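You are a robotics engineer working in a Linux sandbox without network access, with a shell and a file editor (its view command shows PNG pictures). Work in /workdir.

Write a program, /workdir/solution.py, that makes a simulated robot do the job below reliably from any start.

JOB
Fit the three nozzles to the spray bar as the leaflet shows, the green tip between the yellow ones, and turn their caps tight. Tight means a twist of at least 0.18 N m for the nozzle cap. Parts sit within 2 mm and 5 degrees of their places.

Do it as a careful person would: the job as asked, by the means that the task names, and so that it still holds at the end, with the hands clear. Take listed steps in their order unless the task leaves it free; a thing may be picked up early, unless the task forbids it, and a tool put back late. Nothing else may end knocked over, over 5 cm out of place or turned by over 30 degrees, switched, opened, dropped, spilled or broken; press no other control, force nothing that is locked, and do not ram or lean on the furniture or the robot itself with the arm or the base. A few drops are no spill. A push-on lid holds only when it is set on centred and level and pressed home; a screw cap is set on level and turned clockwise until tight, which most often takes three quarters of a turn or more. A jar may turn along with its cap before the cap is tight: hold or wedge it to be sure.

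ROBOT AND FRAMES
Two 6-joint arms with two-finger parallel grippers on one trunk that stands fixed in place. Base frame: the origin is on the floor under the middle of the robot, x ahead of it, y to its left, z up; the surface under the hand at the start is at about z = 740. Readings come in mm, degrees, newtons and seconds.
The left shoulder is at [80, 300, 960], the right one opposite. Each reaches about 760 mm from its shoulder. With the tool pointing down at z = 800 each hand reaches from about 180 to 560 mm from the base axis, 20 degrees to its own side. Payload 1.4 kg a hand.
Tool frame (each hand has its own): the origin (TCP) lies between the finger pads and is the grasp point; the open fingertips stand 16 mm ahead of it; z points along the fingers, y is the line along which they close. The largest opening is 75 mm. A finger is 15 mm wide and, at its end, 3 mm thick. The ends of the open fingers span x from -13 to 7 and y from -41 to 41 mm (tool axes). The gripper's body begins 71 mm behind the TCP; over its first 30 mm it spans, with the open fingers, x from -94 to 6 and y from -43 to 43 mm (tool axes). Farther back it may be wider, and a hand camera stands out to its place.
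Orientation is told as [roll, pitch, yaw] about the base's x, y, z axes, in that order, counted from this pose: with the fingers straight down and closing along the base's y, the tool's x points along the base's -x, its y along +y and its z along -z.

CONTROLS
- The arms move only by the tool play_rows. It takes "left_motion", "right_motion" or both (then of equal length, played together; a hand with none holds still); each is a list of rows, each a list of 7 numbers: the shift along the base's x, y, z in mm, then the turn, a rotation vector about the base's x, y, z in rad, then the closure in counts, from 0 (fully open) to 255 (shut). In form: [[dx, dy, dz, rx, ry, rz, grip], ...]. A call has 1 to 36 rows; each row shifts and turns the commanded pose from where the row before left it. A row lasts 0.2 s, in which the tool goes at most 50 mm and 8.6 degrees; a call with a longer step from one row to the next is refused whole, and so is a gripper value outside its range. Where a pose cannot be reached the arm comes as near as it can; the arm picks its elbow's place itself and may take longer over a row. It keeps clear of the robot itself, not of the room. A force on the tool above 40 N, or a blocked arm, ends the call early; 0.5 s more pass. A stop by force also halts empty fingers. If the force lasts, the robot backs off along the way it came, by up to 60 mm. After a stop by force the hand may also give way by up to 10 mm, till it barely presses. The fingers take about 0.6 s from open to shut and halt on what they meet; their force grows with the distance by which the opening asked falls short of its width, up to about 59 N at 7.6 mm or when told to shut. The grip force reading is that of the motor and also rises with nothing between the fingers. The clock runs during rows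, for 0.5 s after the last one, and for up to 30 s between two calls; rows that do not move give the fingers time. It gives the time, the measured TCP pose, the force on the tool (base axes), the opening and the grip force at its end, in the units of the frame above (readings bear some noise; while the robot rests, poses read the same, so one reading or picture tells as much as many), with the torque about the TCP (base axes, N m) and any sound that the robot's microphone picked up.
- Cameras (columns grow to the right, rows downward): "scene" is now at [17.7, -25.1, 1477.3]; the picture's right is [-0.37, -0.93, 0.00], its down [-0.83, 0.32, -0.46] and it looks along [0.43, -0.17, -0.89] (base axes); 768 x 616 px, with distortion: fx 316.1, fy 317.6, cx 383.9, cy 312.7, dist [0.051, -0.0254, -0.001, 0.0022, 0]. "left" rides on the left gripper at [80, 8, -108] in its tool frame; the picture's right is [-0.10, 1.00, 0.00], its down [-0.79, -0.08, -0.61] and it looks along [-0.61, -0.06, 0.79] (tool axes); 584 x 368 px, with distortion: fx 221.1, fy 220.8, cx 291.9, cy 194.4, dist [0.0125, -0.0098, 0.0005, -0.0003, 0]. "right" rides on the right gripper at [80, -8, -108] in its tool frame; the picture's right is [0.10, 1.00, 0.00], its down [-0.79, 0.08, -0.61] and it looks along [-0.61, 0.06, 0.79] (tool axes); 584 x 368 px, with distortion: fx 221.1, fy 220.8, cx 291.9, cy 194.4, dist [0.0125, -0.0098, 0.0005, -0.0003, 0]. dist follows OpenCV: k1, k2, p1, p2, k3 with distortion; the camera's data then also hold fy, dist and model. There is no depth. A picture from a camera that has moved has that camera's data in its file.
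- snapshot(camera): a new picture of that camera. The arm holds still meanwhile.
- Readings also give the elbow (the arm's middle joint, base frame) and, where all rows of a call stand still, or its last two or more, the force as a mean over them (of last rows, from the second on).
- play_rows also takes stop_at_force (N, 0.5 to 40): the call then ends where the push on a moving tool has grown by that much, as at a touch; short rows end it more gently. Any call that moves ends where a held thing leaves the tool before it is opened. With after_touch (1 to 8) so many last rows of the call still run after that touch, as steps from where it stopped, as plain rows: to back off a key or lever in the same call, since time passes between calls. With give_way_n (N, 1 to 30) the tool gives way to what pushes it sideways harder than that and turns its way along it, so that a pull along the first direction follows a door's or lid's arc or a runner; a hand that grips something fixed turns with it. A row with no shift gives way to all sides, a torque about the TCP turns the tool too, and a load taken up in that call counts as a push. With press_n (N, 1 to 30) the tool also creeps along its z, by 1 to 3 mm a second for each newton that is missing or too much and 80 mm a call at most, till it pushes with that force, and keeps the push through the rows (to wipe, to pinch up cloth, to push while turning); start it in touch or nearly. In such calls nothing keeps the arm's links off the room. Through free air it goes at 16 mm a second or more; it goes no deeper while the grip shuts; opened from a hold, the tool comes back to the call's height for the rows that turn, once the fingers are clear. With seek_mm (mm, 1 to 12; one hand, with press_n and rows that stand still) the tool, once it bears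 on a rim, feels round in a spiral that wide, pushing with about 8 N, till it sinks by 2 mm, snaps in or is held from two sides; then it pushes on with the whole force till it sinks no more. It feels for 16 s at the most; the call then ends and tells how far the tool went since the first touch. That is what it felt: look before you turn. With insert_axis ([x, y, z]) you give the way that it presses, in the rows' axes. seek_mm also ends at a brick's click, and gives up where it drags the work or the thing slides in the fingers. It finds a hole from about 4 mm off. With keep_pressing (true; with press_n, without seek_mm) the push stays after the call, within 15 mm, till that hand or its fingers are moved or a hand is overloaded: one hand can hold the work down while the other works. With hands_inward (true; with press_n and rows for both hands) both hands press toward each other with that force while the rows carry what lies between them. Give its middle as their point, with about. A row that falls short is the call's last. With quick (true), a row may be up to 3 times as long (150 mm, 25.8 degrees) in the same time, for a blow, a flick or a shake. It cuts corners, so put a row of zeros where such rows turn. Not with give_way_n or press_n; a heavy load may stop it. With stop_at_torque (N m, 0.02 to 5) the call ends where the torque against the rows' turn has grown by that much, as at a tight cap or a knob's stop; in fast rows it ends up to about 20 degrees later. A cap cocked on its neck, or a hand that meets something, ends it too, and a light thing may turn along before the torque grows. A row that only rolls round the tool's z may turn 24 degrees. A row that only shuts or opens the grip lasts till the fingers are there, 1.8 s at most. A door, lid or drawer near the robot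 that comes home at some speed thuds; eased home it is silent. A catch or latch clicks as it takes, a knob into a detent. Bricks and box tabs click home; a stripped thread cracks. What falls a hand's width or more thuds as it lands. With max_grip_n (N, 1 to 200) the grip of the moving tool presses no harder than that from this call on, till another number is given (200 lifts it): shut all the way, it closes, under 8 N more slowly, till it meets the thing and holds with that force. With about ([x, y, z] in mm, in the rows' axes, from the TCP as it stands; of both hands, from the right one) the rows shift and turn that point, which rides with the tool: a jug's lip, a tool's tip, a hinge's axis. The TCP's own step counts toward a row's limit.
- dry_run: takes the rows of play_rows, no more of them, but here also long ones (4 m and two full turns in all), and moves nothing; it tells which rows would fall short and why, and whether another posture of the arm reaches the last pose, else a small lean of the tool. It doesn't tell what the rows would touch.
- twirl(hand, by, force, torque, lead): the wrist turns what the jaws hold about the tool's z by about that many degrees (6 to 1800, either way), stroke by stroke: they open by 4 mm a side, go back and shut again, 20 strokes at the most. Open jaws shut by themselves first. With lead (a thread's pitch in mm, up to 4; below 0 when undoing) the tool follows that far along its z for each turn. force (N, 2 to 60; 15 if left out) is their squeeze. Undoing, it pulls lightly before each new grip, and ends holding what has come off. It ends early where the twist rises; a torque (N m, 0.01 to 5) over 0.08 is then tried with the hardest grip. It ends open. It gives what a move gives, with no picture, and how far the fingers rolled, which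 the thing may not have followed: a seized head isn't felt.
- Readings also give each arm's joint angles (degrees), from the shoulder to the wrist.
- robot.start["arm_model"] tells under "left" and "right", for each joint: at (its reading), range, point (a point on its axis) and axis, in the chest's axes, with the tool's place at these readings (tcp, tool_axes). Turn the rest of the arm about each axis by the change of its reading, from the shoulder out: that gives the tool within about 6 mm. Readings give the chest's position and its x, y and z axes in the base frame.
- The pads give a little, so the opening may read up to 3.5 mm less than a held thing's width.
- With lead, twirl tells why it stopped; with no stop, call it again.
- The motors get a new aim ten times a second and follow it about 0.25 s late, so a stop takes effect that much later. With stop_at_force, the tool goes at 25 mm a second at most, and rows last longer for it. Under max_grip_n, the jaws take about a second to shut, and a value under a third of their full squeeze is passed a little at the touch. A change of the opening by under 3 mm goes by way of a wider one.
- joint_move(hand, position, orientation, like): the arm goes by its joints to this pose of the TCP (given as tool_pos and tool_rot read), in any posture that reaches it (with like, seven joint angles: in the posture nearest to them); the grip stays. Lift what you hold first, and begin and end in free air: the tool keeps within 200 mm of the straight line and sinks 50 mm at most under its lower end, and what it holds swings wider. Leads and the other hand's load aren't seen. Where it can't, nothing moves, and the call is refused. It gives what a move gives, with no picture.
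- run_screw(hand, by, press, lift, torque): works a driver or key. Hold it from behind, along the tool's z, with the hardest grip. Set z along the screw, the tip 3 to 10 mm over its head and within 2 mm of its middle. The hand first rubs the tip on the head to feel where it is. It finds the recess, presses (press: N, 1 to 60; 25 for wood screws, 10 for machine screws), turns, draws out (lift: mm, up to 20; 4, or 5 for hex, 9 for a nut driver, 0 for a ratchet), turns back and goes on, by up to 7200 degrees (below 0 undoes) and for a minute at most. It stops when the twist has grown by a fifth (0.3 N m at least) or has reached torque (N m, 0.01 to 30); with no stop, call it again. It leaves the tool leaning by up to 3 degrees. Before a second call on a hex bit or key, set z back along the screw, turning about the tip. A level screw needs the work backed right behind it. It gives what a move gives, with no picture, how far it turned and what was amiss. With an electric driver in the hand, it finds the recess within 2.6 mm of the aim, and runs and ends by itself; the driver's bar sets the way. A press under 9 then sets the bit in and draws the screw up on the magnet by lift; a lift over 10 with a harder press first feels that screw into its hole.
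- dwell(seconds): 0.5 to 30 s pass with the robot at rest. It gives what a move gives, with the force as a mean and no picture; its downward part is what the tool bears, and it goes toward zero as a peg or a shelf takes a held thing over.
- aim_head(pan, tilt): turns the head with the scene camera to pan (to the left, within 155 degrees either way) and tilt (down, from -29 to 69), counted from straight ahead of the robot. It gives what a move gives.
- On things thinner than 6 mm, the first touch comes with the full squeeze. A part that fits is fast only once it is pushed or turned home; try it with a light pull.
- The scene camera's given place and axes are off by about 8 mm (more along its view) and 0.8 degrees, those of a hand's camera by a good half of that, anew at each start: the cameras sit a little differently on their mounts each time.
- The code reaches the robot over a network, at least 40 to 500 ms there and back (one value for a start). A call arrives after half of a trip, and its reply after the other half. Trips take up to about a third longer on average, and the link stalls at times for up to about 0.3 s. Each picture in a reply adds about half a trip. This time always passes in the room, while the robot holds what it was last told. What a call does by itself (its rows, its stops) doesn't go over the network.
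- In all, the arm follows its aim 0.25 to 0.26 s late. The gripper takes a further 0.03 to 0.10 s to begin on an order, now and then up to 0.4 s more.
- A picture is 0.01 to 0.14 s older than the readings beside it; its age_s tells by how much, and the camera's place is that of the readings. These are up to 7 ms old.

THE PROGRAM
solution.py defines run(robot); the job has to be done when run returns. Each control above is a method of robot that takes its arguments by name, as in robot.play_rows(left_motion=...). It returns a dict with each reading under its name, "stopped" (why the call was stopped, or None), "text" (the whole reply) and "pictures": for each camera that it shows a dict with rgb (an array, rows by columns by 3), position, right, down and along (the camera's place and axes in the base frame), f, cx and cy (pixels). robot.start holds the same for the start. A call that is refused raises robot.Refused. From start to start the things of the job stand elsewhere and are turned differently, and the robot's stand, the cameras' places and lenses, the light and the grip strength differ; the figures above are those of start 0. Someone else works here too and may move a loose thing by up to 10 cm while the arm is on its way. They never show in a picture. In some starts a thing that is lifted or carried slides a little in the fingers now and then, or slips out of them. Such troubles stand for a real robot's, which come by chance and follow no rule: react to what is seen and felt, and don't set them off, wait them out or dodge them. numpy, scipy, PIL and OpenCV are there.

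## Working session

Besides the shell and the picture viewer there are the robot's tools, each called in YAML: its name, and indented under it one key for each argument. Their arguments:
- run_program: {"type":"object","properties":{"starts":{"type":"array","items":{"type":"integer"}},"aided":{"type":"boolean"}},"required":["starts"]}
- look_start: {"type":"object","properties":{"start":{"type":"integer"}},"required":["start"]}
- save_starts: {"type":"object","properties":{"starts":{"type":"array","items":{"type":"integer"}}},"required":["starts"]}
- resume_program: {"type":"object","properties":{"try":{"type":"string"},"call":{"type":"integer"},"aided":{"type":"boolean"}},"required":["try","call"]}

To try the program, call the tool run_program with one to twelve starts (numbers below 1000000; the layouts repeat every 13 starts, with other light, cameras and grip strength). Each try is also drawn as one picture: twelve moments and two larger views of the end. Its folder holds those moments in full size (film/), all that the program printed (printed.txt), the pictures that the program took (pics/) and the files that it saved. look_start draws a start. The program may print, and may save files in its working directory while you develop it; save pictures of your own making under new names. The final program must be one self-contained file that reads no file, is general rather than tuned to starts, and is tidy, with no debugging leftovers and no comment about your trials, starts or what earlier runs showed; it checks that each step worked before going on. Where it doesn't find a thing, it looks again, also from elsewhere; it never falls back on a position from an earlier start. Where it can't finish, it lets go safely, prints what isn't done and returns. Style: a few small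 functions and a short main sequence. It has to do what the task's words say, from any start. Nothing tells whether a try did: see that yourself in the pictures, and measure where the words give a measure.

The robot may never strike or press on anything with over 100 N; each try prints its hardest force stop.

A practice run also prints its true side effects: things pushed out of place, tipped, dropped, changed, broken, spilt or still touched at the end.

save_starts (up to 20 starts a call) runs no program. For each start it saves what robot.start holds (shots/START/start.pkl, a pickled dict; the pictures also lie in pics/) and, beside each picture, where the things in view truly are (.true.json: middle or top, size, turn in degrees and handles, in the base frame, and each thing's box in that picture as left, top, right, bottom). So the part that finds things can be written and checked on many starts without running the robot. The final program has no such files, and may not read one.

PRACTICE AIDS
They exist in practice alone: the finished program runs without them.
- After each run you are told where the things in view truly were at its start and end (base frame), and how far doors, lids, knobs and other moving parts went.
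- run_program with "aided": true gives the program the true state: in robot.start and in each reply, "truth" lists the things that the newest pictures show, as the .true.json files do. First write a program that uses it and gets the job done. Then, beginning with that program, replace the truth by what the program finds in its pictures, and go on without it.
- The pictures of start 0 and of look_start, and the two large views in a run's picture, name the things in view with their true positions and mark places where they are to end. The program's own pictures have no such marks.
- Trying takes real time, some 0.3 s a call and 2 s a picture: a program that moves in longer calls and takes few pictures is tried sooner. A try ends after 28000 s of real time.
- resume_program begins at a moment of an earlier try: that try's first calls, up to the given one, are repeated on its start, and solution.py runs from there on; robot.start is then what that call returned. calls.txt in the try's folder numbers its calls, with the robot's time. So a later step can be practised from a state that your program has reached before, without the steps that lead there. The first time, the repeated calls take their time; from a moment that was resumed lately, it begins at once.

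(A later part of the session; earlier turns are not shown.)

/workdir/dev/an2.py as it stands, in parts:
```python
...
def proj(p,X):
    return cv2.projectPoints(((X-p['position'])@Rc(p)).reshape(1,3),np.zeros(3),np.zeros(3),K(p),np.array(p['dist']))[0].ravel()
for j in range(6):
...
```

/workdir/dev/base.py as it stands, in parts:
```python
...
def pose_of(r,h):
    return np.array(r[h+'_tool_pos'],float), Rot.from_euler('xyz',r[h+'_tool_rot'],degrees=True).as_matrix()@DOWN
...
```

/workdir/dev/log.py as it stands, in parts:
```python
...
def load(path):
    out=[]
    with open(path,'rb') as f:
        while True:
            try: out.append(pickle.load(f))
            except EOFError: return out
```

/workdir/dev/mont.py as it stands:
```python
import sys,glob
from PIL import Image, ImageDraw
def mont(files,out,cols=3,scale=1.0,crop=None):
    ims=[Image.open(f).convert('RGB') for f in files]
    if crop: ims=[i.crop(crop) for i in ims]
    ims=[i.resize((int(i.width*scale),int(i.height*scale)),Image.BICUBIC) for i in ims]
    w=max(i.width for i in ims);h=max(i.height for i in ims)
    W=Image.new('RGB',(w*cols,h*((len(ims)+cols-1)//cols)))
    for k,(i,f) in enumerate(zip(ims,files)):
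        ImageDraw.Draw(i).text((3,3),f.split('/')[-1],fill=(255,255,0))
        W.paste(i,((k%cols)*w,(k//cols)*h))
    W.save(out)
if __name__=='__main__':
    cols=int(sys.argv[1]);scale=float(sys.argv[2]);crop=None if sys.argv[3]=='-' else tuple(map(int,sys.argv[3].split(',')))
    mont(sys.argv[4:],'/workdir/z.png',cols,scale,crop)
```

run_program:
  starts: [10,0,7,8]
  aided: true

```text
start 10: the program ran to its end; ended at 156 s after 134 calls; force stops 0; side effects: none; picture: runs/005_start10/film.png
truly, at the start (base frame, mm): blue strainer middle [437.0, 244.0, 753.0], turned 50.0 degrees; yellow nozzle tip middle [493.0, 358.0, 757.0], turned -92.0 degrees; blue strainer middle [468.0, 72.0, 753.0], turned 12.0 degrees; green nozzle tip middle [519.0, 463.0, 747.0], turned -36.0 degrees; blue strainer middle [501.0, 130.0, 753.0], turned 17.0 degrees; yellow nozzle tip middle [375.0, 170.0, 749.0], turned 60.0 degrees; nozzle cap middle [417.0, -171.0, 748.0], turned 51.0 degrees; nozzle cap middle [465.0, -353.0, 748.0], turned 67.0 degrees; nozzle cap middle [637.0, -306.0, 748.0], turned 26.0 degrees; nozzle parts holder middle [525.0, 357.0, 749.0], turned -92.0 degrees
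truly, at the end (base frame, mm): blue strainer middle [437.0, 244.0, 753.0], turned 50.0 degrees; yellow nozzle tip middle [493.0, 358.0, 757.0], turned -92.0 degrees; blue strainer middle [468.0, 72.0, 753.0], turned 12.0 degrees; green nozzle tip middle [519.0, 463.0, 747.0], turned -36.0 degrees; blue strainer middle [501.0, 130.0, 753.0], turned 17.0 degrees; yellow nozzle tip middle [375.0, 170.0, 749.0], turned 60.0 degrees; nozzle cap middle [417.0, -171.0, 748.0], turned 51.0 degrees; nozzle cap middle [465.0, -353.0, 748.0], turned 67.0 degrees; nozzle cap middle [637.0, -306.0, 748.0], turned 26.0 degrees; nozzle parts holder middle [525.0, 357.0, 749.0], turned -92.0 degrees
bar [534. -30. 810.]

start 0: the program ran to its end; ended at 146 s after 114 calls; force stops 0; side effects: none; picture: runs/005_start0/film.png
truly, at the start (base frame, mm): blue strainer middle [463.0, -225.0, 753.0], turned 108.0 degrees; yellow nozzle tip middle [541.0, 189.0, 757.0], turned -117.0 degrees; blue strainer middle [420.0, 83.0, 753.0], turned -30.0 degrees; green nozzle tip middle [564.0, 233.0, 757.0], turned -117.0 degrees; blue strainer middle [509.0, -155.0, 753.0], turned 126.0 degrees; yellow nozzle tip middle [492.0, 7.0, 749.0], turned 126.0 degrees; nozzle cap middle [429.0, -500.0, 748.0], turned 152.0 degrees; nozzle cap middle [443.0, -436.0, 748.0], turned -113.0 degrees; nozzle cap middle [619.0, -462.0, 748.0], turned -97.0 degrees; nozzle parts holder middle [570.0, 174.0, 749.0], turned -117.0 degrees
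truly, at the end (base frame, mm): blue strainer middle [463.0, -225.0, 753.0], turned 108.0 degrees; yellow nozzle tip middle [541.0, 189.0, 757.0], turned -117.0 degrees; blue strainer middle [420.0, 83.0, 753.0], turned -30.0 degrees; green nozzle tip middle [564.0, 233.0, 757.0], turned -117.0 degrees; blue strainer middle [509.0, -155.0, 753.0], turned 126.0 degrees; yellow nozzle tip middle [492.0, 7.0, 749.0], turned 126.0 degrees; nozzle cap middle [429.0, -500.0, 748.0], turned 152.0 degrees; nozzle cap middle [443.0, -436.0, 748.0], turned -113.0 degrees; nozzle cap middle [619.0, -462.0, 748.0], turned -97.0 degrees
bar [ 522. -226.  810.]

start 7: the program ran to its end; ended at 168 s after 126 calls; force stops 0; side effects: none; picture: runs/005_start7/film.png
truly, at the start (base frame, mm): blue strainer middle [383.0, 17.0, 753.0], turned 43.0 degrees; yellow nozzle tip middle [535.0, 341.0, 757.0], turned -108.0 degrees; blue strainer middle [311.0, 232.0, 753.0], turned 171.0 degrees; green nozzle tip middle [340.0, 363.0, 749.0], turned -122.0 degrees; blue strainer middle [480.0, -111.0, 753.0], turned -86.0 degrees; yellow nozzle tip middle [520.0, 294.0, 757.0], turned -108.0 degrees; nozzle cap middle [471.0, -285.0, 748.0], turned -101.0 degrees; nozzle cap middle [558.0, -468.0, 748.0], turned -99.0 degrees; nozzle cap middle [436.0, -378.0, 748.0], turned -116.0 degrees; nozzle parts holder middle [566.0, 331.0, 749.0], turned -108.0 degrees
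truly, at the end (base frame, mm): blue strainer middle [383.0, 17.0, 753.0], turned 43.0 degrees; yellow nozzle tip middle [535.0, 341.0, 757.0], turned -108.0 degrees; blue strainer middle [311.0, 232.0, 753.0], turned 171.0 degrees; green nozzle tip middle [340.0, 363.0, 749.0], turned -122.0 degrees; blue strainer middle [480.0, -111.0, 753.0], turned -86.0 degrees; yellow nozzle tip middle [520.0, 294.0, 757.0], turned -108.0 degrees; nozzle cap middle [471.0, -285.0, 748.0], turned -101.0 degrees; nozzle cap middle [558.0, -468.0, 748.0], turned -99.0 degrees; nozzle cap middle [436.0, -378.0, 748.0], turned -116.0 degrees; nozzle parts holder middle [566.0, 331.0, 749.0], turned -108.0 degrees
bar [530. -72. 810.]

start 8: the program ran to its end; ended at 141 s after 122 calls; force stops 0; side effects: none; picture: runs/005_start8/film.png
truly, at the start (base frame, mm): blue strainer middle [380.0, 6.0, 753.0], turned 0.0 degrees; yellow nozzle tip middle [463.0, 185.0, 757.0], turned -90.0 degrees; blue strainer middle [472.0, -112.0, 753.0], turned -83.0 degrees; green nozzle tip middle [474.0, 322.0, 749.0], turned -33.0 degrees; blue strainer middle [511.0, -74.0, 753.0], turned 28.0 degrees; yellow nozzle tip middle [343.0, -2.0, 749.0], turned -65.0 degrees; nozzle cap middle [497.0, -350.0, 748.0], turned -114.0 degrees; nozzle cap middle [481.0, -543.0, 748.0], turned 155.0 degrees; nozzle cap middle [550.0, -428.0, 748.0], turned -108.0 degrees; nozzle parts holder middle [495.0, 185.0, 749.0], turned -90.0 degrees
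truly, at the end (base frame, mm): blue strainer middle [380.0, 6.0, 753.0], turned 0.0 degrees; yellow nozzle tip middle [463.0, 185.0, 757.0], turned -90.0 degrees; blue strainer middle [472.0, -112.0, 753.0], turned -83.0 degrees; green nozzle tip middle [474.0, 322.0, 749.0], turned -33.0 degrees; blue strainer middle [511.0, -74.0, 753.0], turned 28.0 degrees; yellow nozzle tip middle [343.0, -2.0, 749.0], turned -65.0 degrees; nozzle cap middle [497.0, -350.0, 748.0], turned -114.0 degrees; nozzle cap middle [481.0, -543.0, 748.0], turned 155.0 degrees; nozzle cap middle [550.0, -428.0, 748.0], turned -108.0 degrees
bar [ 534. -184.  810.]
```

```bash
cd /workdir; python3 dev/mont.py 3 1 - $(ls runs/005_start0/pics/*left.png | sed -n '2,7p') $(ls runs/005_start7/pics/*right.png | sed -n '2,7p')
```

```text
(no output)
```

View /workdir/z.png

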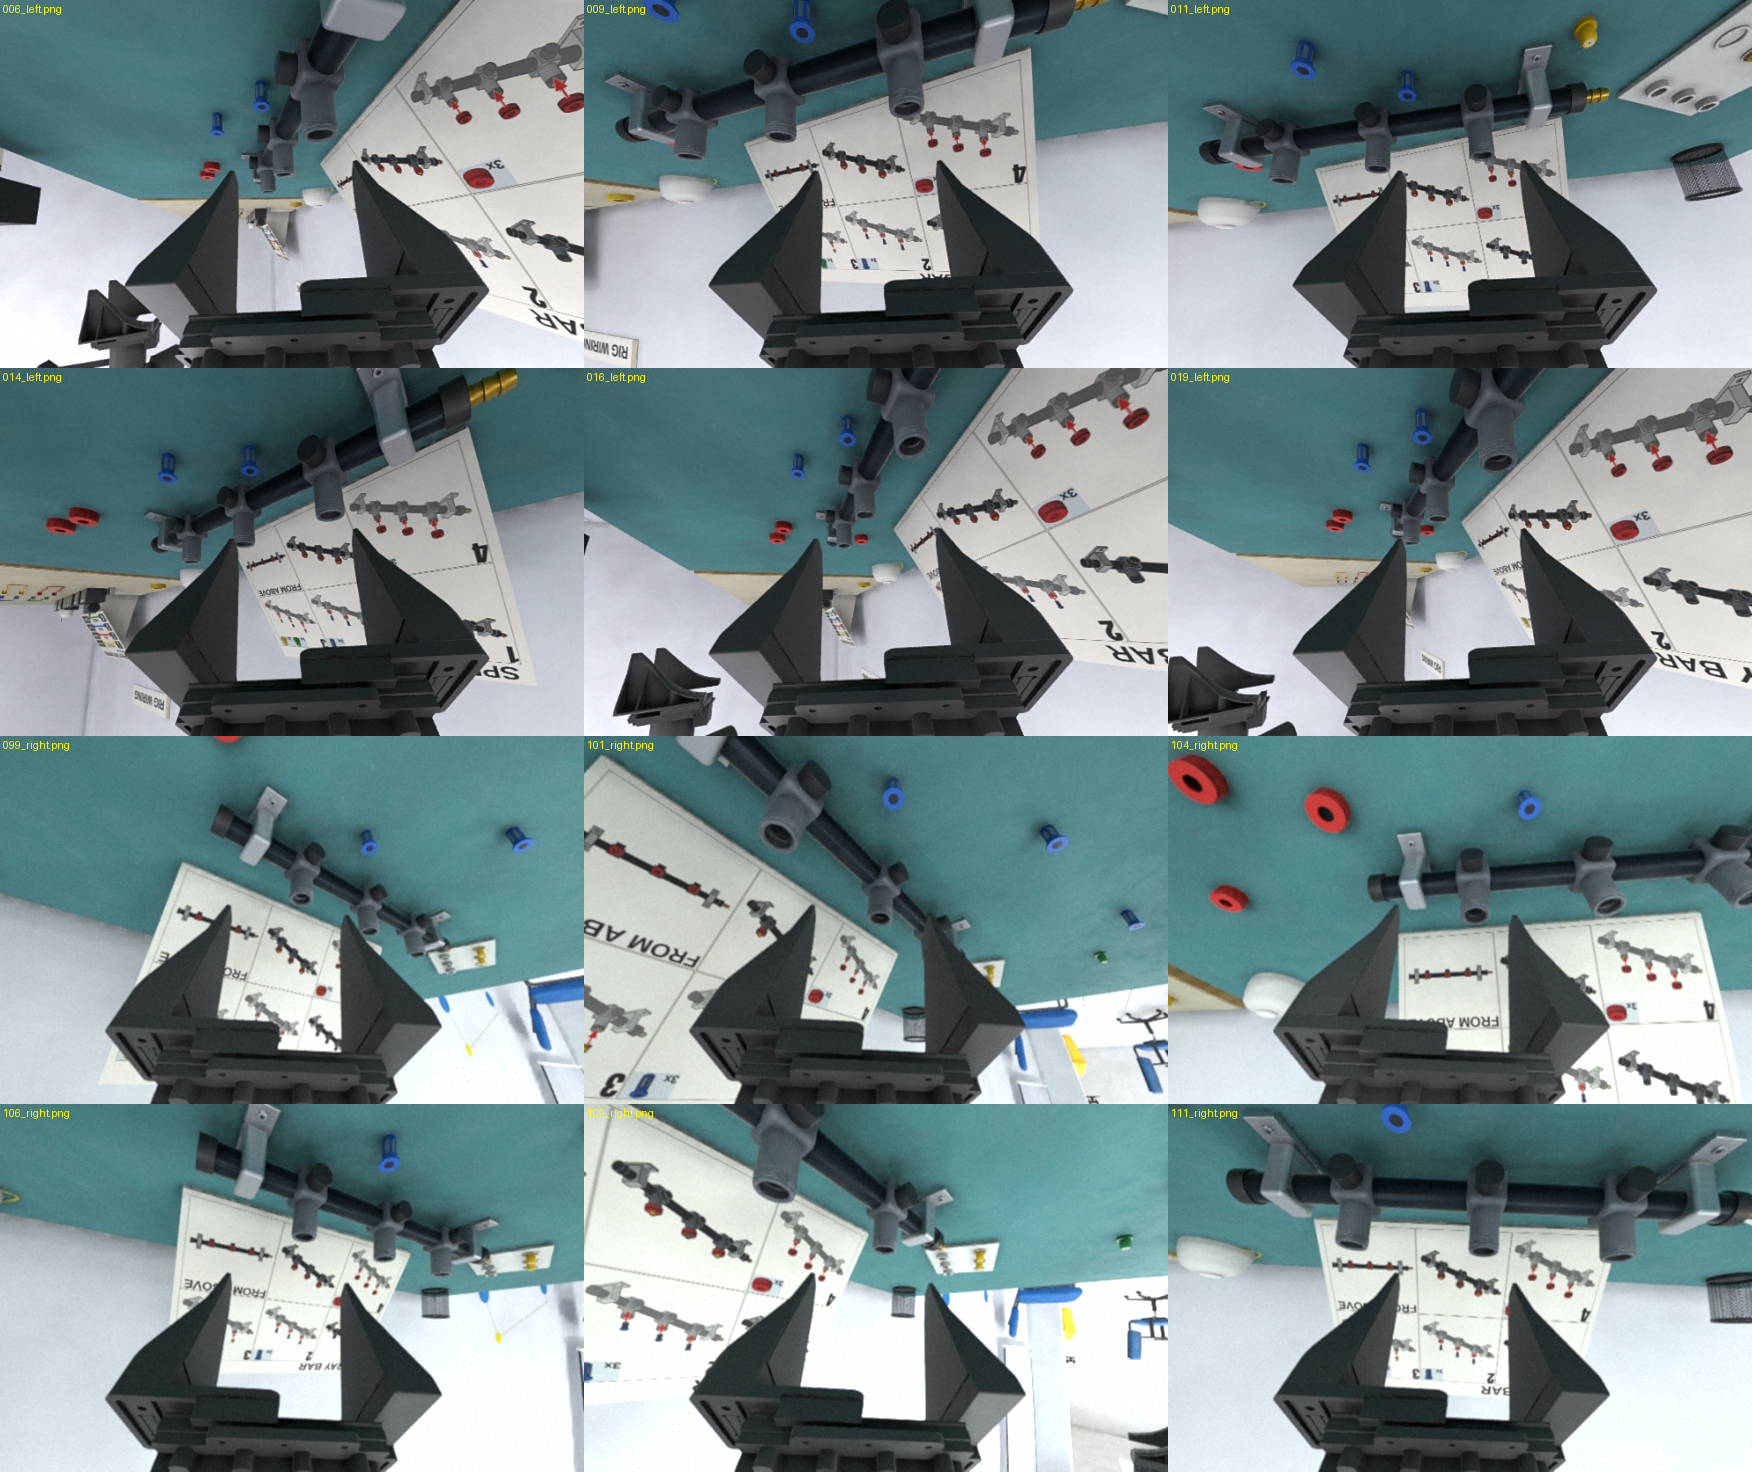

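```bash
cd /workdir/dev; cat > vis.py <<'E'
import numpy as np, cv2
from scipy.spatial.transform import Rotation as Rot
X,Y,Z=np.eye(3)
def unit(v): return v/np.linalg.norm(v,axis=-1,keepdims=True)
def rotm(v): return cv2.Rodrigues(np.asarray(v,float))[0]
def rotv(R): return Rot.from_matrix(R).as_rotvec()
def frame(p=(0,0,0),R=np.eye(3)):
    T=np.eye(4);T[:3,:3]=R;T[:3,3]=p;return T
def inv(T): return frame(-T[:3,:3].T@T[:3,3],T[:3,:3].T)
def apply(T,P): return np.asarray(P)@T[:3,:3].T+T[:3,3]
def nudge(T,d): return frame(T[:3,3]+d[:3],rotm(d[3:])@T[:3,:3])
def gap(T,T0): return np.r_[T[:3,3]-T0[:3,3],rotv(T[:3,:3]@T0[:3,:3].T)]
class View:
    def __init__(s,pic):
        s.rgb=pic['rgb'].astype(np.float32)
        s.T=frame(pic['position'],Rot.from_matrix(np.array([pic['right'],pic['down'],pic['along']]).T).as_matrix())
        s.f=np.array([pic['f'],pic['fy']]);s.c=np.array([pic['cx'],pic['cy']]);s.dist=np.array(pic['dist'],float)
        s.hidden=np.zeros(s.rgb.shape[:2],bool)
    def project(s,P):
        Q=apply(inv(s.T),P);z=np.maximum(Q[...,2],1e-3)
        x,y=np.clip(Q[...,0]/z,-1.6,1.6),np.clip(Q[...,1]/z,-1.6,1.6);r=x*x+y*y;k1,k2,p1,p2,_=s.dist;g=1+k1*r+k2*r*r
        return np.stack([x*g+2*p1*x*y+p2*(r+2*x*x),y*g+p1*(r+2*y*y)+2*p2*x*y],-1)*s.f+s.c
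    def rays(s,uv):
        K=np.array([[s.f[0],0,s.c[0]],[0,s.f[1],s.c[1]],[0,0,1]])
        n=cv2.undistortPoints(np.array(uv,float).reshape(-1,1,2),K,s.dist).reshape(-1,2)
        return np.c_[n,np.ones(len(n))]@s.T[:3,:3].T
    def on_level(s,uv,z):
        d=s.rays(uv);return s.T[:3,3]+d*((z-s.T[2,3])/d[:,2])[:,None]
    def sees(s,uv,m=2):
        h,w=s.hidden.shape;ok=(uv[:,0]>m)&(uv[:,0]<w-1-m)&(uv[:,1]>m)&(uv[:,1]<h-1-m)
        i=np.where(ok[:,None],uv,0).round().astype(int)
        return ok&~s.hidden[i[:,1],i[:,0]]
def basis(a):
    u=unit(np.cross(a,X if abs(a[0])<.9 else Y));return u,np.cross(a,u)
class Shape:
    """rods (a,b,ra,rb) and boxes (lo,hi) hide things; rings (c,axis,r,sign) and sides of rods are edges"""
    def __init__(s,rods=(),boxes=(),rings=(),sides=(),pitch=2.0):
        f=lambda v:np.array(v,float)
        s.rods=[(f(a),f(b),ra,rb) for a,b,ra,rb in list(rods)+list(sides)]
        s.boxes=[(f(a),f(b)) for a,b in boxes];s.sides=s.rods[len(rods):];s.rings=[(f(c),f(a),r,g) for c,a,r,g in rings];s.pitch=pitch
        s.counts=None
    def edges(s,eye):
        P,T,N,G=[],[],[],[]
        if s.counts is None:
            s.counts=[int(np.clip(6.3*r/s.pitch,16,40)) for c,a,r,g in s.rings]+[int(np.clip(np.linalg.norm(b-a)/s.pitch,2,22)) for a,b,_,_ in s.sides]
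        cnt=iter(s.counts)
        for c,a,r,g in s.rings:
            u,v=basis(a);n=next(cnt);t=(np.arange(n)+.5)*2*np.pi/n
            out=np.outer(np.cos(t),u)+np.outer(np.sin(t),v)
            P.append(c+r*out);T.append(np.cross(a,out));N.append(out*(1 if g>=0 else -1))
            # a ring at the end of a rod (g=1) is an outline only where the rod's side or its face turns away
            face=(eye-P[-1])@a>0;side=((eye-P[-1])*out).sum(1)>0
            G.append(face!=side if g==1 else face)
            if g==1: N[-1]=out+a
        for a,b,ra,rb in s.sides:
            L=np.linalg.norm(b-a);ax=(b-a)/L;e=eye-a;h=e@ax;w=e-h*ax;d=np.linalg.norm(w);w=w/d
            co=np.clip((ra+(rb-ra)*h/L)/d,-1,1);n=next(cnt);t=((np.arange(n)+.5)/n)[:,None]
            for sg in (1,-1):
                out=co*w+sg*np.sqrt(1-co*co)*np.cross(ax,w);p0,p1=a+ra*out,b+rb*out
                P.append(p0+t*(p1-p0));T.append(np.tile(unit(p1-p0),(n,1)));N.append(np.tile(out,(n,1)));G.append(np.full(n,abs(co)<.98))
        return [np.concatenate(v) for v in (P,T,N,G)]
    def hides(s,P,eye,shrink=0.35):
        D=eye-P;hit=np.zeros(len(P),bool)
        def slab(o,d,lo,hi):
            d=np.where(np.abs(d)<1e-9,1e-9,d);t0,t1=(lo-o)/d,(hi-o)/d;return np.minimum(t0,t1),np.maximum(t0,t1)
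        for a,b,ra,rb in s.rods:
            L=np.linalg.norm(b-a);ax=(b-a)/L;o=P-a;oh,dh=o@ax,D@ax;o=o-np.outer(oh,ax);d=D-np.outer(dh,ax)
            A=(d*d).sum(1)+1e-9;B=(o*d).sum(1);disc=B*B-A*((o*o).sum(1)-(min(ra,rb)-shrink)**2);root=np.sqrt(np.maximum(disc,0))
            t0,t1=slab(oh,dh,min(shrink,L/3),L-min(shrink,L/3))
            hit|=(disc>0)&(np.maximum(np.maximum(t0,(-B-root)/A),0)<np.minimum(np.minimum(t1,(-B+root)/A),1))
        for lo,hi in s.boxes:
            t0,t1=slab(P,D,lo,hi);hit|=np.maximum(t0.max(1),0)<np.minimum(t1.min(1),1)
        return hit
def outline(view,shape,T,others=()):
    eye=apply(inv(T),view.T[:3,3]);P,tan,out,ok=shape.edges(eye)
    ok=ok&~shape.hides(P,eye);P=apply(T,P)
    for s2,T2 in others: ok&=~s2.hides(apply(inv(T2),P),apply(inv(T2),view.T[:3,3]),-1.0)
    uv=view.project(P);t=view.project(P+.1*tan@T[:3,:3].T)-uv;n=unit(t[:,::-1]*[1,-1]+1e-12)
    n*=np.sign(((view.project(P+.1*out@T[:3,:3].T)-uv)*n).sum(1))[:,None]
    ok&=view.sees(uv)&(apply(inv(view.T),P)[:,2]>15)
    return P,uv,n,ok
def find_edges(img,uv,n,reach,step=.5):
    """strongest fall of img along each normal, favouring near ones"""
    t=np.arange(-reach-2,reach+2.01,step);g=(uv[:,None]+t[None,:,None]*n[:,None]).astype(np.float32)
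    tt=n[:,None,::-1]*[1,-1]
    prof=sum(cv2.remap(img,(g+k*tt).astype(np.float32),None,cv2.INTER_CUBIC,borderMode=cv2.BORDER_REPLICATE) for k in (-.8,0,.8))/3
    k=np.arange(-4,5)*step;k=-k*np.exp(-k*k/(2*.8**2));k/=k[k>0].sum()
    fall=cv2.filter2D(prof,-1,k[None].astype(np.float32))[:,3:-3];t=t[3:-3]
    peak=(fall[:,1:-1]>=fall[:,:-2])&(fall[:,1:-1]>fall[:,2:])
    sc=np.where(peak,np.sqrt(np.maximum(fall[:,1:-1],0))*np.exp(-.5*(t[1:-1]/reach)**2),0);i=sc.argmax(1)+1;r=np.arange(len(i))
    a,b,c=fall[r,i-1],fall[r,i],fall[r,i+1]
    return t[i]+step*np.clip(.5*(a-c)/np.minimum(a-2*b+c,-1e-6),-1,1),np.where(sc.max(1)>0,b,0)
def pixel_jac(view,P,n,centre):
    Q=apply(inv(view.T),P);m=n*view.f/Q[:,2:];g=np.c_[m,-(m*Q[:,:2]).sum(1)/Q[:,2]]@view.T[:3,:3].T
    return np.c_[g,np.cross(P-centre,g)]
def fit(shape,T0,views,imgs,sigma,reaches=(8,5,3,2,1.5),others=(),weak=8,centre=None,start=None):
    T=T0 if start is None else start;W0=np.diag(1/np.array(sigma,float)**2) if np.ndim(sigma)==1 else sigma
    for reach in reaches:
        Js,ds,ws=[],[],[]
        for v,img in zip(views,imgs):
            P,uv,n,ok=outline(v,shape,T,others);P,uv,n=P[ok],uv[ok],n[ok]
            if not len(P): continue
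            d,st=find_edges(img,uv,n,reach)
            Js.append(pixel_jac(v,P,n,T[:3,3]));ds.append(d);ws.append(np.clip(st/weak-.5,0,1))
        if not Js: return T,W0,0,0
        Jm,d,w=np.concatenate(Js),np.concatenate(ds),np.concatenate(ws);e0=gap(T,T0);x=np.zeros(6)
        for sc in (reach/2,reach/3,reach/4,reach/4):
            sc=max(sc,.4);r=d-Jm@x;wr=w/(1+(r/sc)**2)**2/(2*sc)**2
            H=Jm.T@(Jm*wr[:,None])+W0;x=np.linalg.solve(H,Jm.T@(wr*d)-W0@e0)
        T=nudge(T,x)
    r=d-Jm@x
    return T,H,float((w*(np.abs(r)<.8)).mean()),len(d)
def draw(view,shape,T,others=(),scale=3,im=None,col=(255,0,255)):
    if im is None: im=cv2.resize(view.rgb.astype(np.uint8),None,fx=scale,fy=scale,interpolation=cv2.INTER_CUBIC)
    P,uv,n,ok=outline(view,shape,T,others)
    for p in uv[ok]: cv2.circle(im,tuple((((p+.5)*scale-.5)*8).round().astype(int)),8,col,-1,cv2.LINE_AA,3)
    return im
E
cat > barmodel.py <<'E'
from vis import *
BP=dict(rp=11.,zp=-47.,rs=12.5,rt=12.5,rb=9.,ch=1.,rv=10.,xv=-33.,zv=-47.,re=14.,ye0=186.,ye1=200.,sp=110.)
def bar_shape(p,bore=(1,1,1)):
    p=type('P',(),p);rods=[];boxes=[];rings=[];sides=[]
    for i,y in enumerate((p.sp,0,-p.sp)):
        sides+=[((0,y,-27),(0,y,-12),p.rs,p.rs),((0,y,-11),(0,y,-p.ch),p.rt,p.rt),((-20,y,p.zv),(p.xv+1,y,p.zv),p.rv,p.rv)]
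        rods+=[((0,y,-32),(0,y,0),11.5,11.5),((0,y,p.zv),(p.xv,y,p.zv),p.rv-.5,p.rv-.5)]
        rings+=[((0,y,-p.ch/2),Z,p.rt-p.ch/2,1),((p.xv+.5,y,p.zv),-X,p.rv-.3,1)]
        if bore[i]: rings+=[((0,y,0),Z,p.rb,0)]
        boxes+=[((-17,y-17,p.zp-17),(17,y+17,p.zp+17))]
    for a,b in ((-185,-172),(-146,-129),(-91,-19),(19,91),(129,146),(172,185)): sides+=[((0,a,p.zp),(0,b,p.zp),p.rp,p.rp)]
    rods+=[((0,-190,p.zp),(0,190,p.zp),p.rp,p.rp)]
    for sg in (1,-1):
        sides+=[((0,sg*(p.ye0+1),p.zp),(0,sg*(p.ye1-1),p.zp),p.re,p.re)]
        boxes+=[((-18,sg*160-11,-85),(18,sg*160+11,p.zp+18))]
    rings+=[((0,-p.ye1+.5,p.zp),-Y,p.re-.3,1)]
    return Shape(rods,boxes,rings,sides,2.5)
def bar_img(v): return -(v.rgb@np.float32([-1.0,2.0,0]))
E
cat > an3.py <<'E'
from barmodel import *;from log import load
np.set_printoptions(precision=2,suppress=True,linewidth=220)
L=load('../runs/005_start7/log.pkl')
V=[View(list(r['pictures'].values())[0]) for n,a,r in L if n=='snapshot' and a['camera']=='right']
S=bar_shape(BP)
# hand-picked socket tops to start from
v=V[5];print(v.T[:3,3]);print(v.on_level([(1349-1168,1242-1104),(1483-1168,1249-1104),(1618-1168,1254-1104)],820))
c=v.on_level([(1483-1168,1249-1104)],820)[0]
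T=frame(c)
T,H,sc,n=fit(S,T,[v],[bar_img(v)],[10,10,10,.1,.1,.1],(14,10,8,5,3,2));print(gap(T,frame(c)),sc,n)
im=draw(v,S,T)
v=V[2];T2,H,sc,n=fit(S,T,[v],[bar_img(v)],[10,10,10,.1,.1,.1],(14,10,8,5,3,2));print(gap(T2,T),sc,n)
cv2.imwrite('../z.png',np.r_[im[:560],draw(v,S,T2)[150:650]][...,::-1])
E
python3 an3.py
```

```text
[370.3 -64.9 896.1]
[[ 558.52 -174.63  820.  ]
 [ 558.32  -53.13  820.  ]
 [ 554.     61.65  820.  ]]
[-12.42  -0.83   7.11  -0.01   0.08  -0.01] 0.5489051342010498 369
[-0.04 -2.09 -5.29 -0.01 -0.04  0.  ] 0.6547385454177856 321
```

View /workdir/z.png

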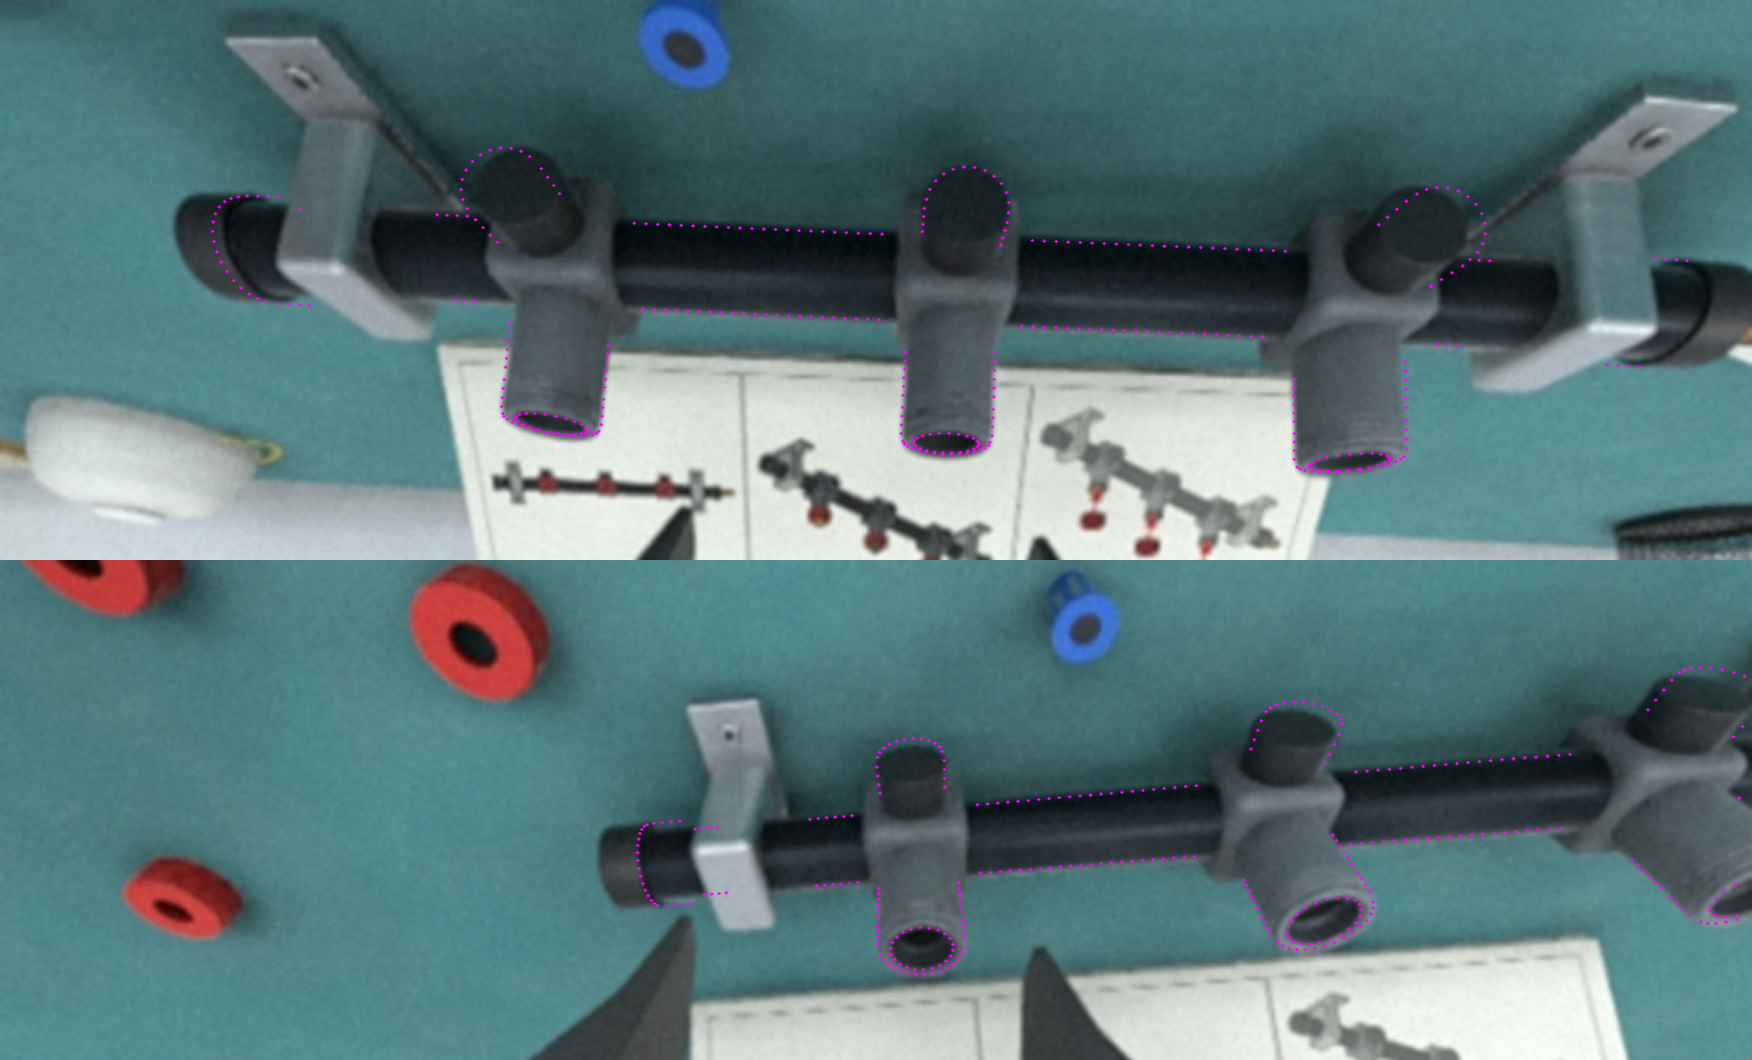

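```bash
cd /workdir/dev; cat > an4.py <<'E'
from barmodel import *;from log import load
ims=[]
for st in (10,7):
  L=load(f'../runs/005_start{st}/log.pkl')
  for h in ('left','right'):
    P=[r['pictures'][h]['rgb'] for n,a,r in L if n=='snapshot' and a['camera']==h][-5:]
    ims.append(np.hstack([P[0][140:,40:540],P[2][140:,140:440],P[3][140:,140:440]]))
cv2.imwrite('../z.png',cv2.resize(np.vstack(ims),None,fx=1.5,fy=1.5,interpolation=cv2.INTER_CUBIC)[...,::-1])
E
python3 an4.py
```

```text
(no output)
```

View /workdir/z.png

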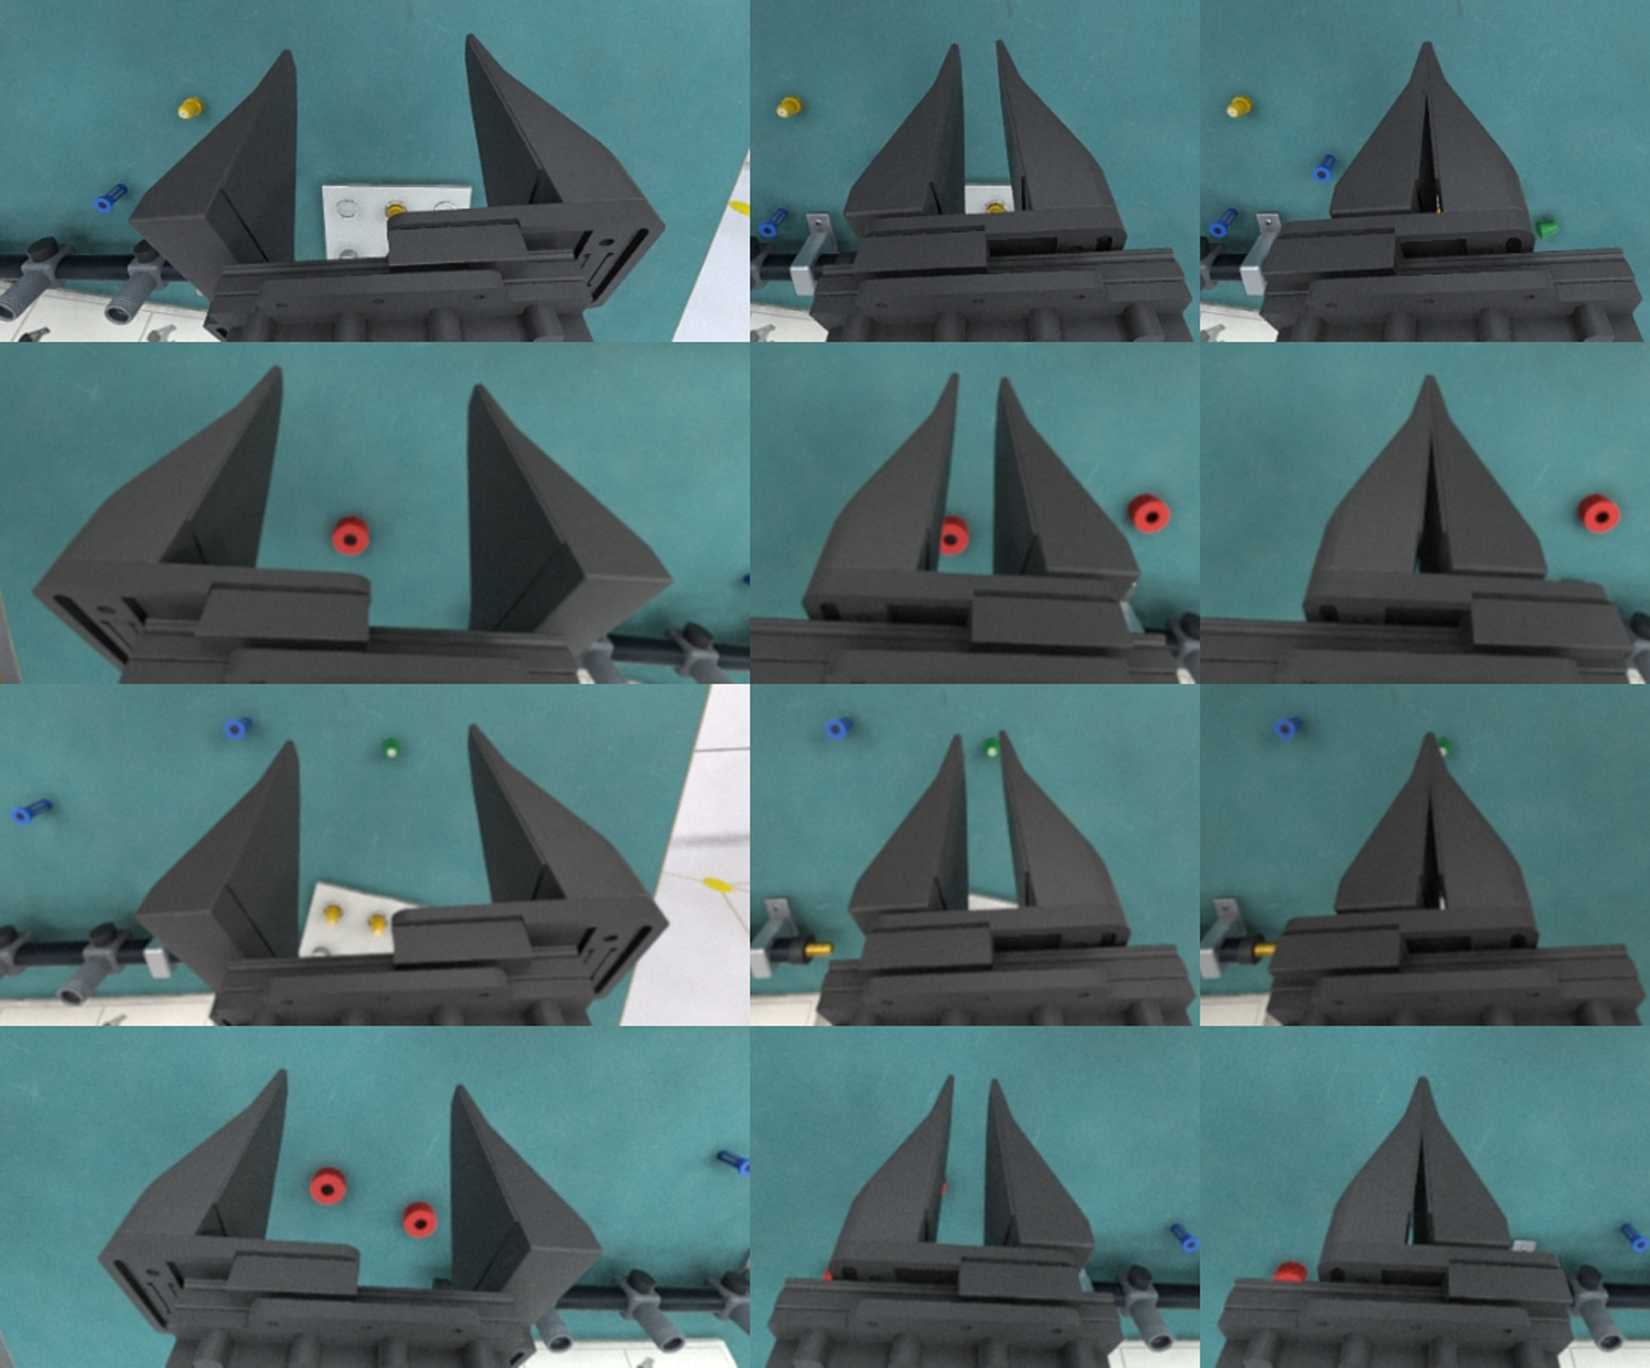

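```bash
cd /workdir/dev; cat >> vis.py <<'E'
def shifts(view,shape,T,img,span,count=4,others=()):
    """picture shifts (px) at which the outline best meets edges"""
    P,uv,n,ok=outline(view,shape,T,others);uv,n=uv[ok],n[ok]
    g=cv2.GaussianBlur(img,(0,0),1.5);gx,gy=cv2.Sobel(g,cv2.CV_32F,1,0)/8,cv2.Sobel(g,cv2.CV_32F,0,1)/8
    m=np.hypot(gx,gy)+4;gx,gy=[np.pad(np.where(view.hidden,0,c/m),span) for c in (gx,gy)]
    acc=np.zeros((2*span+1,)*2,np.float32)
    for (u,v),(a,b) in zip(uv.round().astype(int),n):
        w=np.s_[v:v+2*span+1,u:u+2*span+1];acc+=np.maximum(-(a*gx[w]+b*gy[w]),0)**3
    out=[]
    for _ in range(count):
        i,j=np.unravel_index(acc.argmax(),acc.shape);out.append((acc[i,j],np.array([j,i])-span));acc[max(i-5,0):i+6,max(j-5,0):j+6]=0
    return out,uv.mean(0) if len(uv) else view.c
def acquire(view,shape,T0,img,sigma,span=45,ranges=(.9,1,1.1)):
    eye=view.T[:3,3];C=[]
    for k in ranges:
        T=frame(eye+(T0[:3,3]-eye)*k,T0[:3,:3]);S,mid=shifts(view,shape,T,img,span)
        for sc,d in S:
            a,b=unit(view.rays([mid,mid+d]));R=rotm(np.cross(a,b))
            C.append((sc,frame(eye+R@(T[:3,3]-eye),R@T[:3,:3])))
    C.sort(key=lambda c:-c[0])
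    F=[fit(shape,T0,[view],[img],sigma,(8,6,4,3,2,1.5),start=T) for _,T in C[:5]]
    return max(F,key=lambda f:f[2]*f[3])
E
cat > data.py <<'E'
from barmodel import *;from log import load;from base import pose_of
def finger_mask(v,tool,w,grow=9):
    m=np.zeros(v.hidden.shape,np.uint8)
    for sg in (1,-1):
        P=np.array([(7,w/2,16),(-5,w/2,16),(7,w/2+4,16),(7,w/2+32,-62),(7,w/2,-62),(-70,w/2,-71),(-70,w/2+32,-71)])*[1,sg,1]
        cv2.fillConvexPoly(m,cv2.convexHull(v.project(apply(tool,P)).round().astype(np.int32)),1)
    m[275:,100:490]=1
    v.hidden=cv2.dilate(m,np.ones((grow,grow),np.uint8))>0
def views(path):
    out=[];bar=None;L=load(path);last=L[0][2]
    for n,a,r in L:
        if n=='note' and a['tag']=='bar':bar=a['bar']
        if 'left_tool_pos' in r:last=r
        if n=='snapshot' and a['camera']!='scene':
            h=a['camera'];v=View(r['pictures'][h]);v.h=h;v.tool=frame(*pose_of(last,h));v.w=last[h+'_width'];v.q=np.array(last[h+'_joint angles'])[[0,1,3,4,5,6]];v.truth=r.get('truth');v.reply=last
            finger_mask(v,v.tool,v.w,15);out.append(v)
    return out,bar,L[0][2]
E
cat > an5.py <<'E'
from data import *
import pickle
np.set_printoptions(precision=2,suppress=True,linewidth=220)
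BP.update(ye0=200,ye1=214,xv=-32,rv=9.5)
S=bar_shape(BP);D=[]
for st in (10,0,7,8):
    V,bar,_=views(f'../runs/005_start{st}/log.pkl')
    for h in ('left','right'):
        W=[v for v in V if v.h==h][:10]
        T0=frame(bar+[12,20,15]);res=[acquire(v,S,T0,bar_img(v),[20,20,15,.08,.08,.08],60) for v in W]
        good=[r[0][:3,3] for r in res if r[2]>.5];T0=frame(np.median(good,0))
        res=[acquire(v,S,T0,bar_img(v),[20,20,15,.08,.08,.08],30) for v in W]
        print(st,h,T0[:3,3],[round(r[2],2) for r in res])
        D+=[(st,v,r[0]) for v,r in zip(W,res) if r[2]>.5]
pickle.dump(D,open('barviews.pkl','wb'))
E
time python3 an5.py
cat > an6.py <<'E'
from data import *
import pickle
np.set_printoptions(precision=2,suppress=True,linewidth=220)
def calibrate(make,p,keys,D,imgf,reaches,weak=8):
    Ts=[d[2] for d in D]
    for reach in reaches:
        S=make(p);S.edges(np.array([100.,1,100]));Sk=[]
        for k in keys:
            s=make(dict(p,**{k:p[k]+.05}));s.counts=S.counts;Sk.append(s)
        A=np.eye(len(keys))*.5;b=np.zeros(len(keys));scs=[]
        for i,(st,v,_) in enumerate(D):
            img=imgf(v);T,H,sc,_=fit(S,Ts[i],[v],[img],[20,20,20,.2,.2,.2],(reach,2));Ts[i]=T;scs.append(sc)
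            P,uv,n,ok=outline(v,S,T);eye=apply(inv(T),v.T[:3,3])
            Js=np.array([((v.project(apply(T,s.edges(eye)[0]))-uv)*n).sum(1)/.05 for s in Sk]).T[ok]
            d,stg=find_edges(img,uv[ok],n[ok],reach);w=np.clip(stg/weak-.5,0,1)/(1+(d/max(reach/3,.5))**2)**2
            Jp=pixel_jac(v,P[ok],n[ok],T[:3,3]);Hp=np.linalg.inv(Jp.T@(Jp*w[:,None])+np.diag([1e-4]*3+[10]*3));B=Js.T@(Jp*w[:,None])
            A+=Js.T@(Js*w[:,None])-B@Hp@B.T;b+=Js.T@(w*d)-B@Hp@(Jp.T@(w*d))
        x=np.linalg.solve(A,b)
        for k,d in zip(keys,x):p[k]+=d
    print({k:round(float(x),2) for k,x in p.items()},np.mean(scs).round(3))
    return Ts
if __name__=='__main__':
    D=pickle.load(open('barviews.pkl','rb'))
    BP.update(ye0=200,ye1=214,xv=-32,rv=9.5);keys=[k for k in BP if k not in('sp','ye0')]
    Ts=calibrate(bar_shape,BP,keys,D,bar_img,(4,3,3,2,2,1.5))
    D=[(d[0],d[1],T) for d,T in zip(D,Ts)];pickle.dump(D,open('barviews.pkl','wb'))
    for st in (10,0,7,8):
        for h in ('left','right'):
            print(st,h,end=' ');calibrate(bar_shape,dict(BP),keys,[d for d in D if d[0]==st and d[1].h==h],bar_img,(2,1.5,1.5))
    S=bar_shape(BP)
    cv2.imwrite('../z.png',np.vstack([draw(D[i][1],S,D[i][2])[:560] for i in (1,22,75)])[...,::-1])
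E
time python3 an6.py
```

```text
10 left [537.04   3.51 821.38] [0.65, 0.63, 0.62, 0.64, 0.67, 0.63, 0.53, 0.58, 0.75, 0.52]
10 right [530.06  -1.71 836.36] [0.68, 0.6, 0.72, 0.72, 0.65, 0.29, 0.54, 0.64, 0.64, 0.77]
0 left [ 535.56 -202.19  830.82] [0.63, 0.64, 0.73, 0.69, 0.68, 0.58, 0.62, 0.75, 0.73, 0.7]
0 right [ 535.54 -196.46  833.03] [0.69, 0.69, 0.61, 0.6, 0.7, 0.64, 0.63, 0.71, 0.74, 0.68]
7 left [540.44 -47.79 827.43] [0.63, 0.64, 0.6, 0.66, 0.6, 0.65, 0.56, 0.67, 0.74, 0.61]
7 right [546.23 -51.58 823.9 ] [0.74, 0.63, 0.7, 0.7, 0.67, 0.55, 0.61, 0.67, 0.67, 0.62]
8 left [ 540.12 -141.5   823.25] [0.56, 0.62, 0.62, 0.69, 0.69, 0.61, 0.65, 0.61, 0.71, 0.63]
8 right [ 549.61 -154.16  820.16] [0.74, 0.45, 0.31, 0.58, 0.66, 0.51, 0.67, 0.37, 0.73, 0.7]
{'rp': 11.49, 'zp': -48.97, 'rs': 12.27, 'rt': 12.53, 'rb': 8.76, 'ch': 0.58, 'rv': 10.54, 'xv': -30.17, 'zv': -49.48, 're': 13.97, 'ye0': 200.0, 'ye1': 214.36, 'sp': 110.0} 0.817
10 left {'rp': 11.63, 'zp': -49.08, 'rs': 12.35, 'rt': 12.52, 'rb': 8.75, 'ch': 0.15, 'rv': 10.62, 'xv': -30.41, 'zv': -49.23, 're': 14.05, 'ye0': 200.0, 'ye1': 214.74, 'sp': 110.0} 0.864
10 right {'rp': 11.44, 'zp': -48.88, 'rs': 12.24, 'rt': 12.59, 'rb': 8.73, 'ch': 0.48, 'rv': 10.54, 'xv': -30.18, 'zv': -49.41, 're': 13.92, 'ye0': 200.0, 'ye1': 214.47, 'sp': 110.0} 0.822
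0 left {'rp': 11.57, 'zp': -49.02, 'rs': 12.26, 'rt': 12.49, 'rb': 8.7, 'ch': 0.49, 'rv': 10.61, 'xv': -30.17, 'zv': -49.41, 're': 14.04, 'ye0': 200.0, 'ye1': 214.43, 'sp': 110.0} 0.814
0 right {'rp': 11.48, 'zp': -48.67, 'rs': 12.27, 'rt': 12.57, 'rb': 8.81, 'ch': 0.46, 'rv': 10.53, 'xv': -29.91, 'zv': -49.59, 're': 13.9, 'ye0': 200.0, 'ye1': 214.31, 'sp': 110.0} 0.821
7 left {'rp': 11.5, 'zp': -49.03, 'rs': 12.27, 'rt': 12.49, 'rb': 8.67, 'ch': 0.53, 'rv': 10.56, 'xv': -30.25, 'zv': -49.37, 're': 13.92, 'ye0': 200.0, 'ye1': 214.5, 'sp': 110.0} 0.812
7 right {'rp': 11.51, 'zp': -49.31, 'rs': 12.27, 'rt': 12.52, 'rb': 8.78, 'ch': 0.68, 'rv': 10.52, 'xv': -30.36, 'zv': -49.67, 're': 14.01, 'ye0': 200.0, 'ye1': 214.51, 'sp': 110.0} 0.823
8 left {'rp': 11.4, 'zp': -48.96, 'rs': 12.19, 'rt': 12.4, 'rb': 8.73, 'ch': 0.71, 'rv': 10.51, 'xv': -29.95, 'zv': -49.6, 're': 13.91, 'ye0': 200.0, 'ye1': 213.98, 'sp': 110.0} 0.757
8 right {'rp': 11.44, 'zp': -48.96, 'rs': 12.27, 'rt': 12.58, 'rb': 8.78, 'ch': 0.5, 'rv': 10.58, 'xv': -30.05, 'zv': -49.53, 're': 14.01, 'ye0': 200.0, 'ye1': 214.35, 'sp': 110.0} 0.843
real	0m58.027s
user	0m56.475s
sys	0m1.480s

real	0m37.540s
user	0m37.088s
sys	0m0.564s
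```

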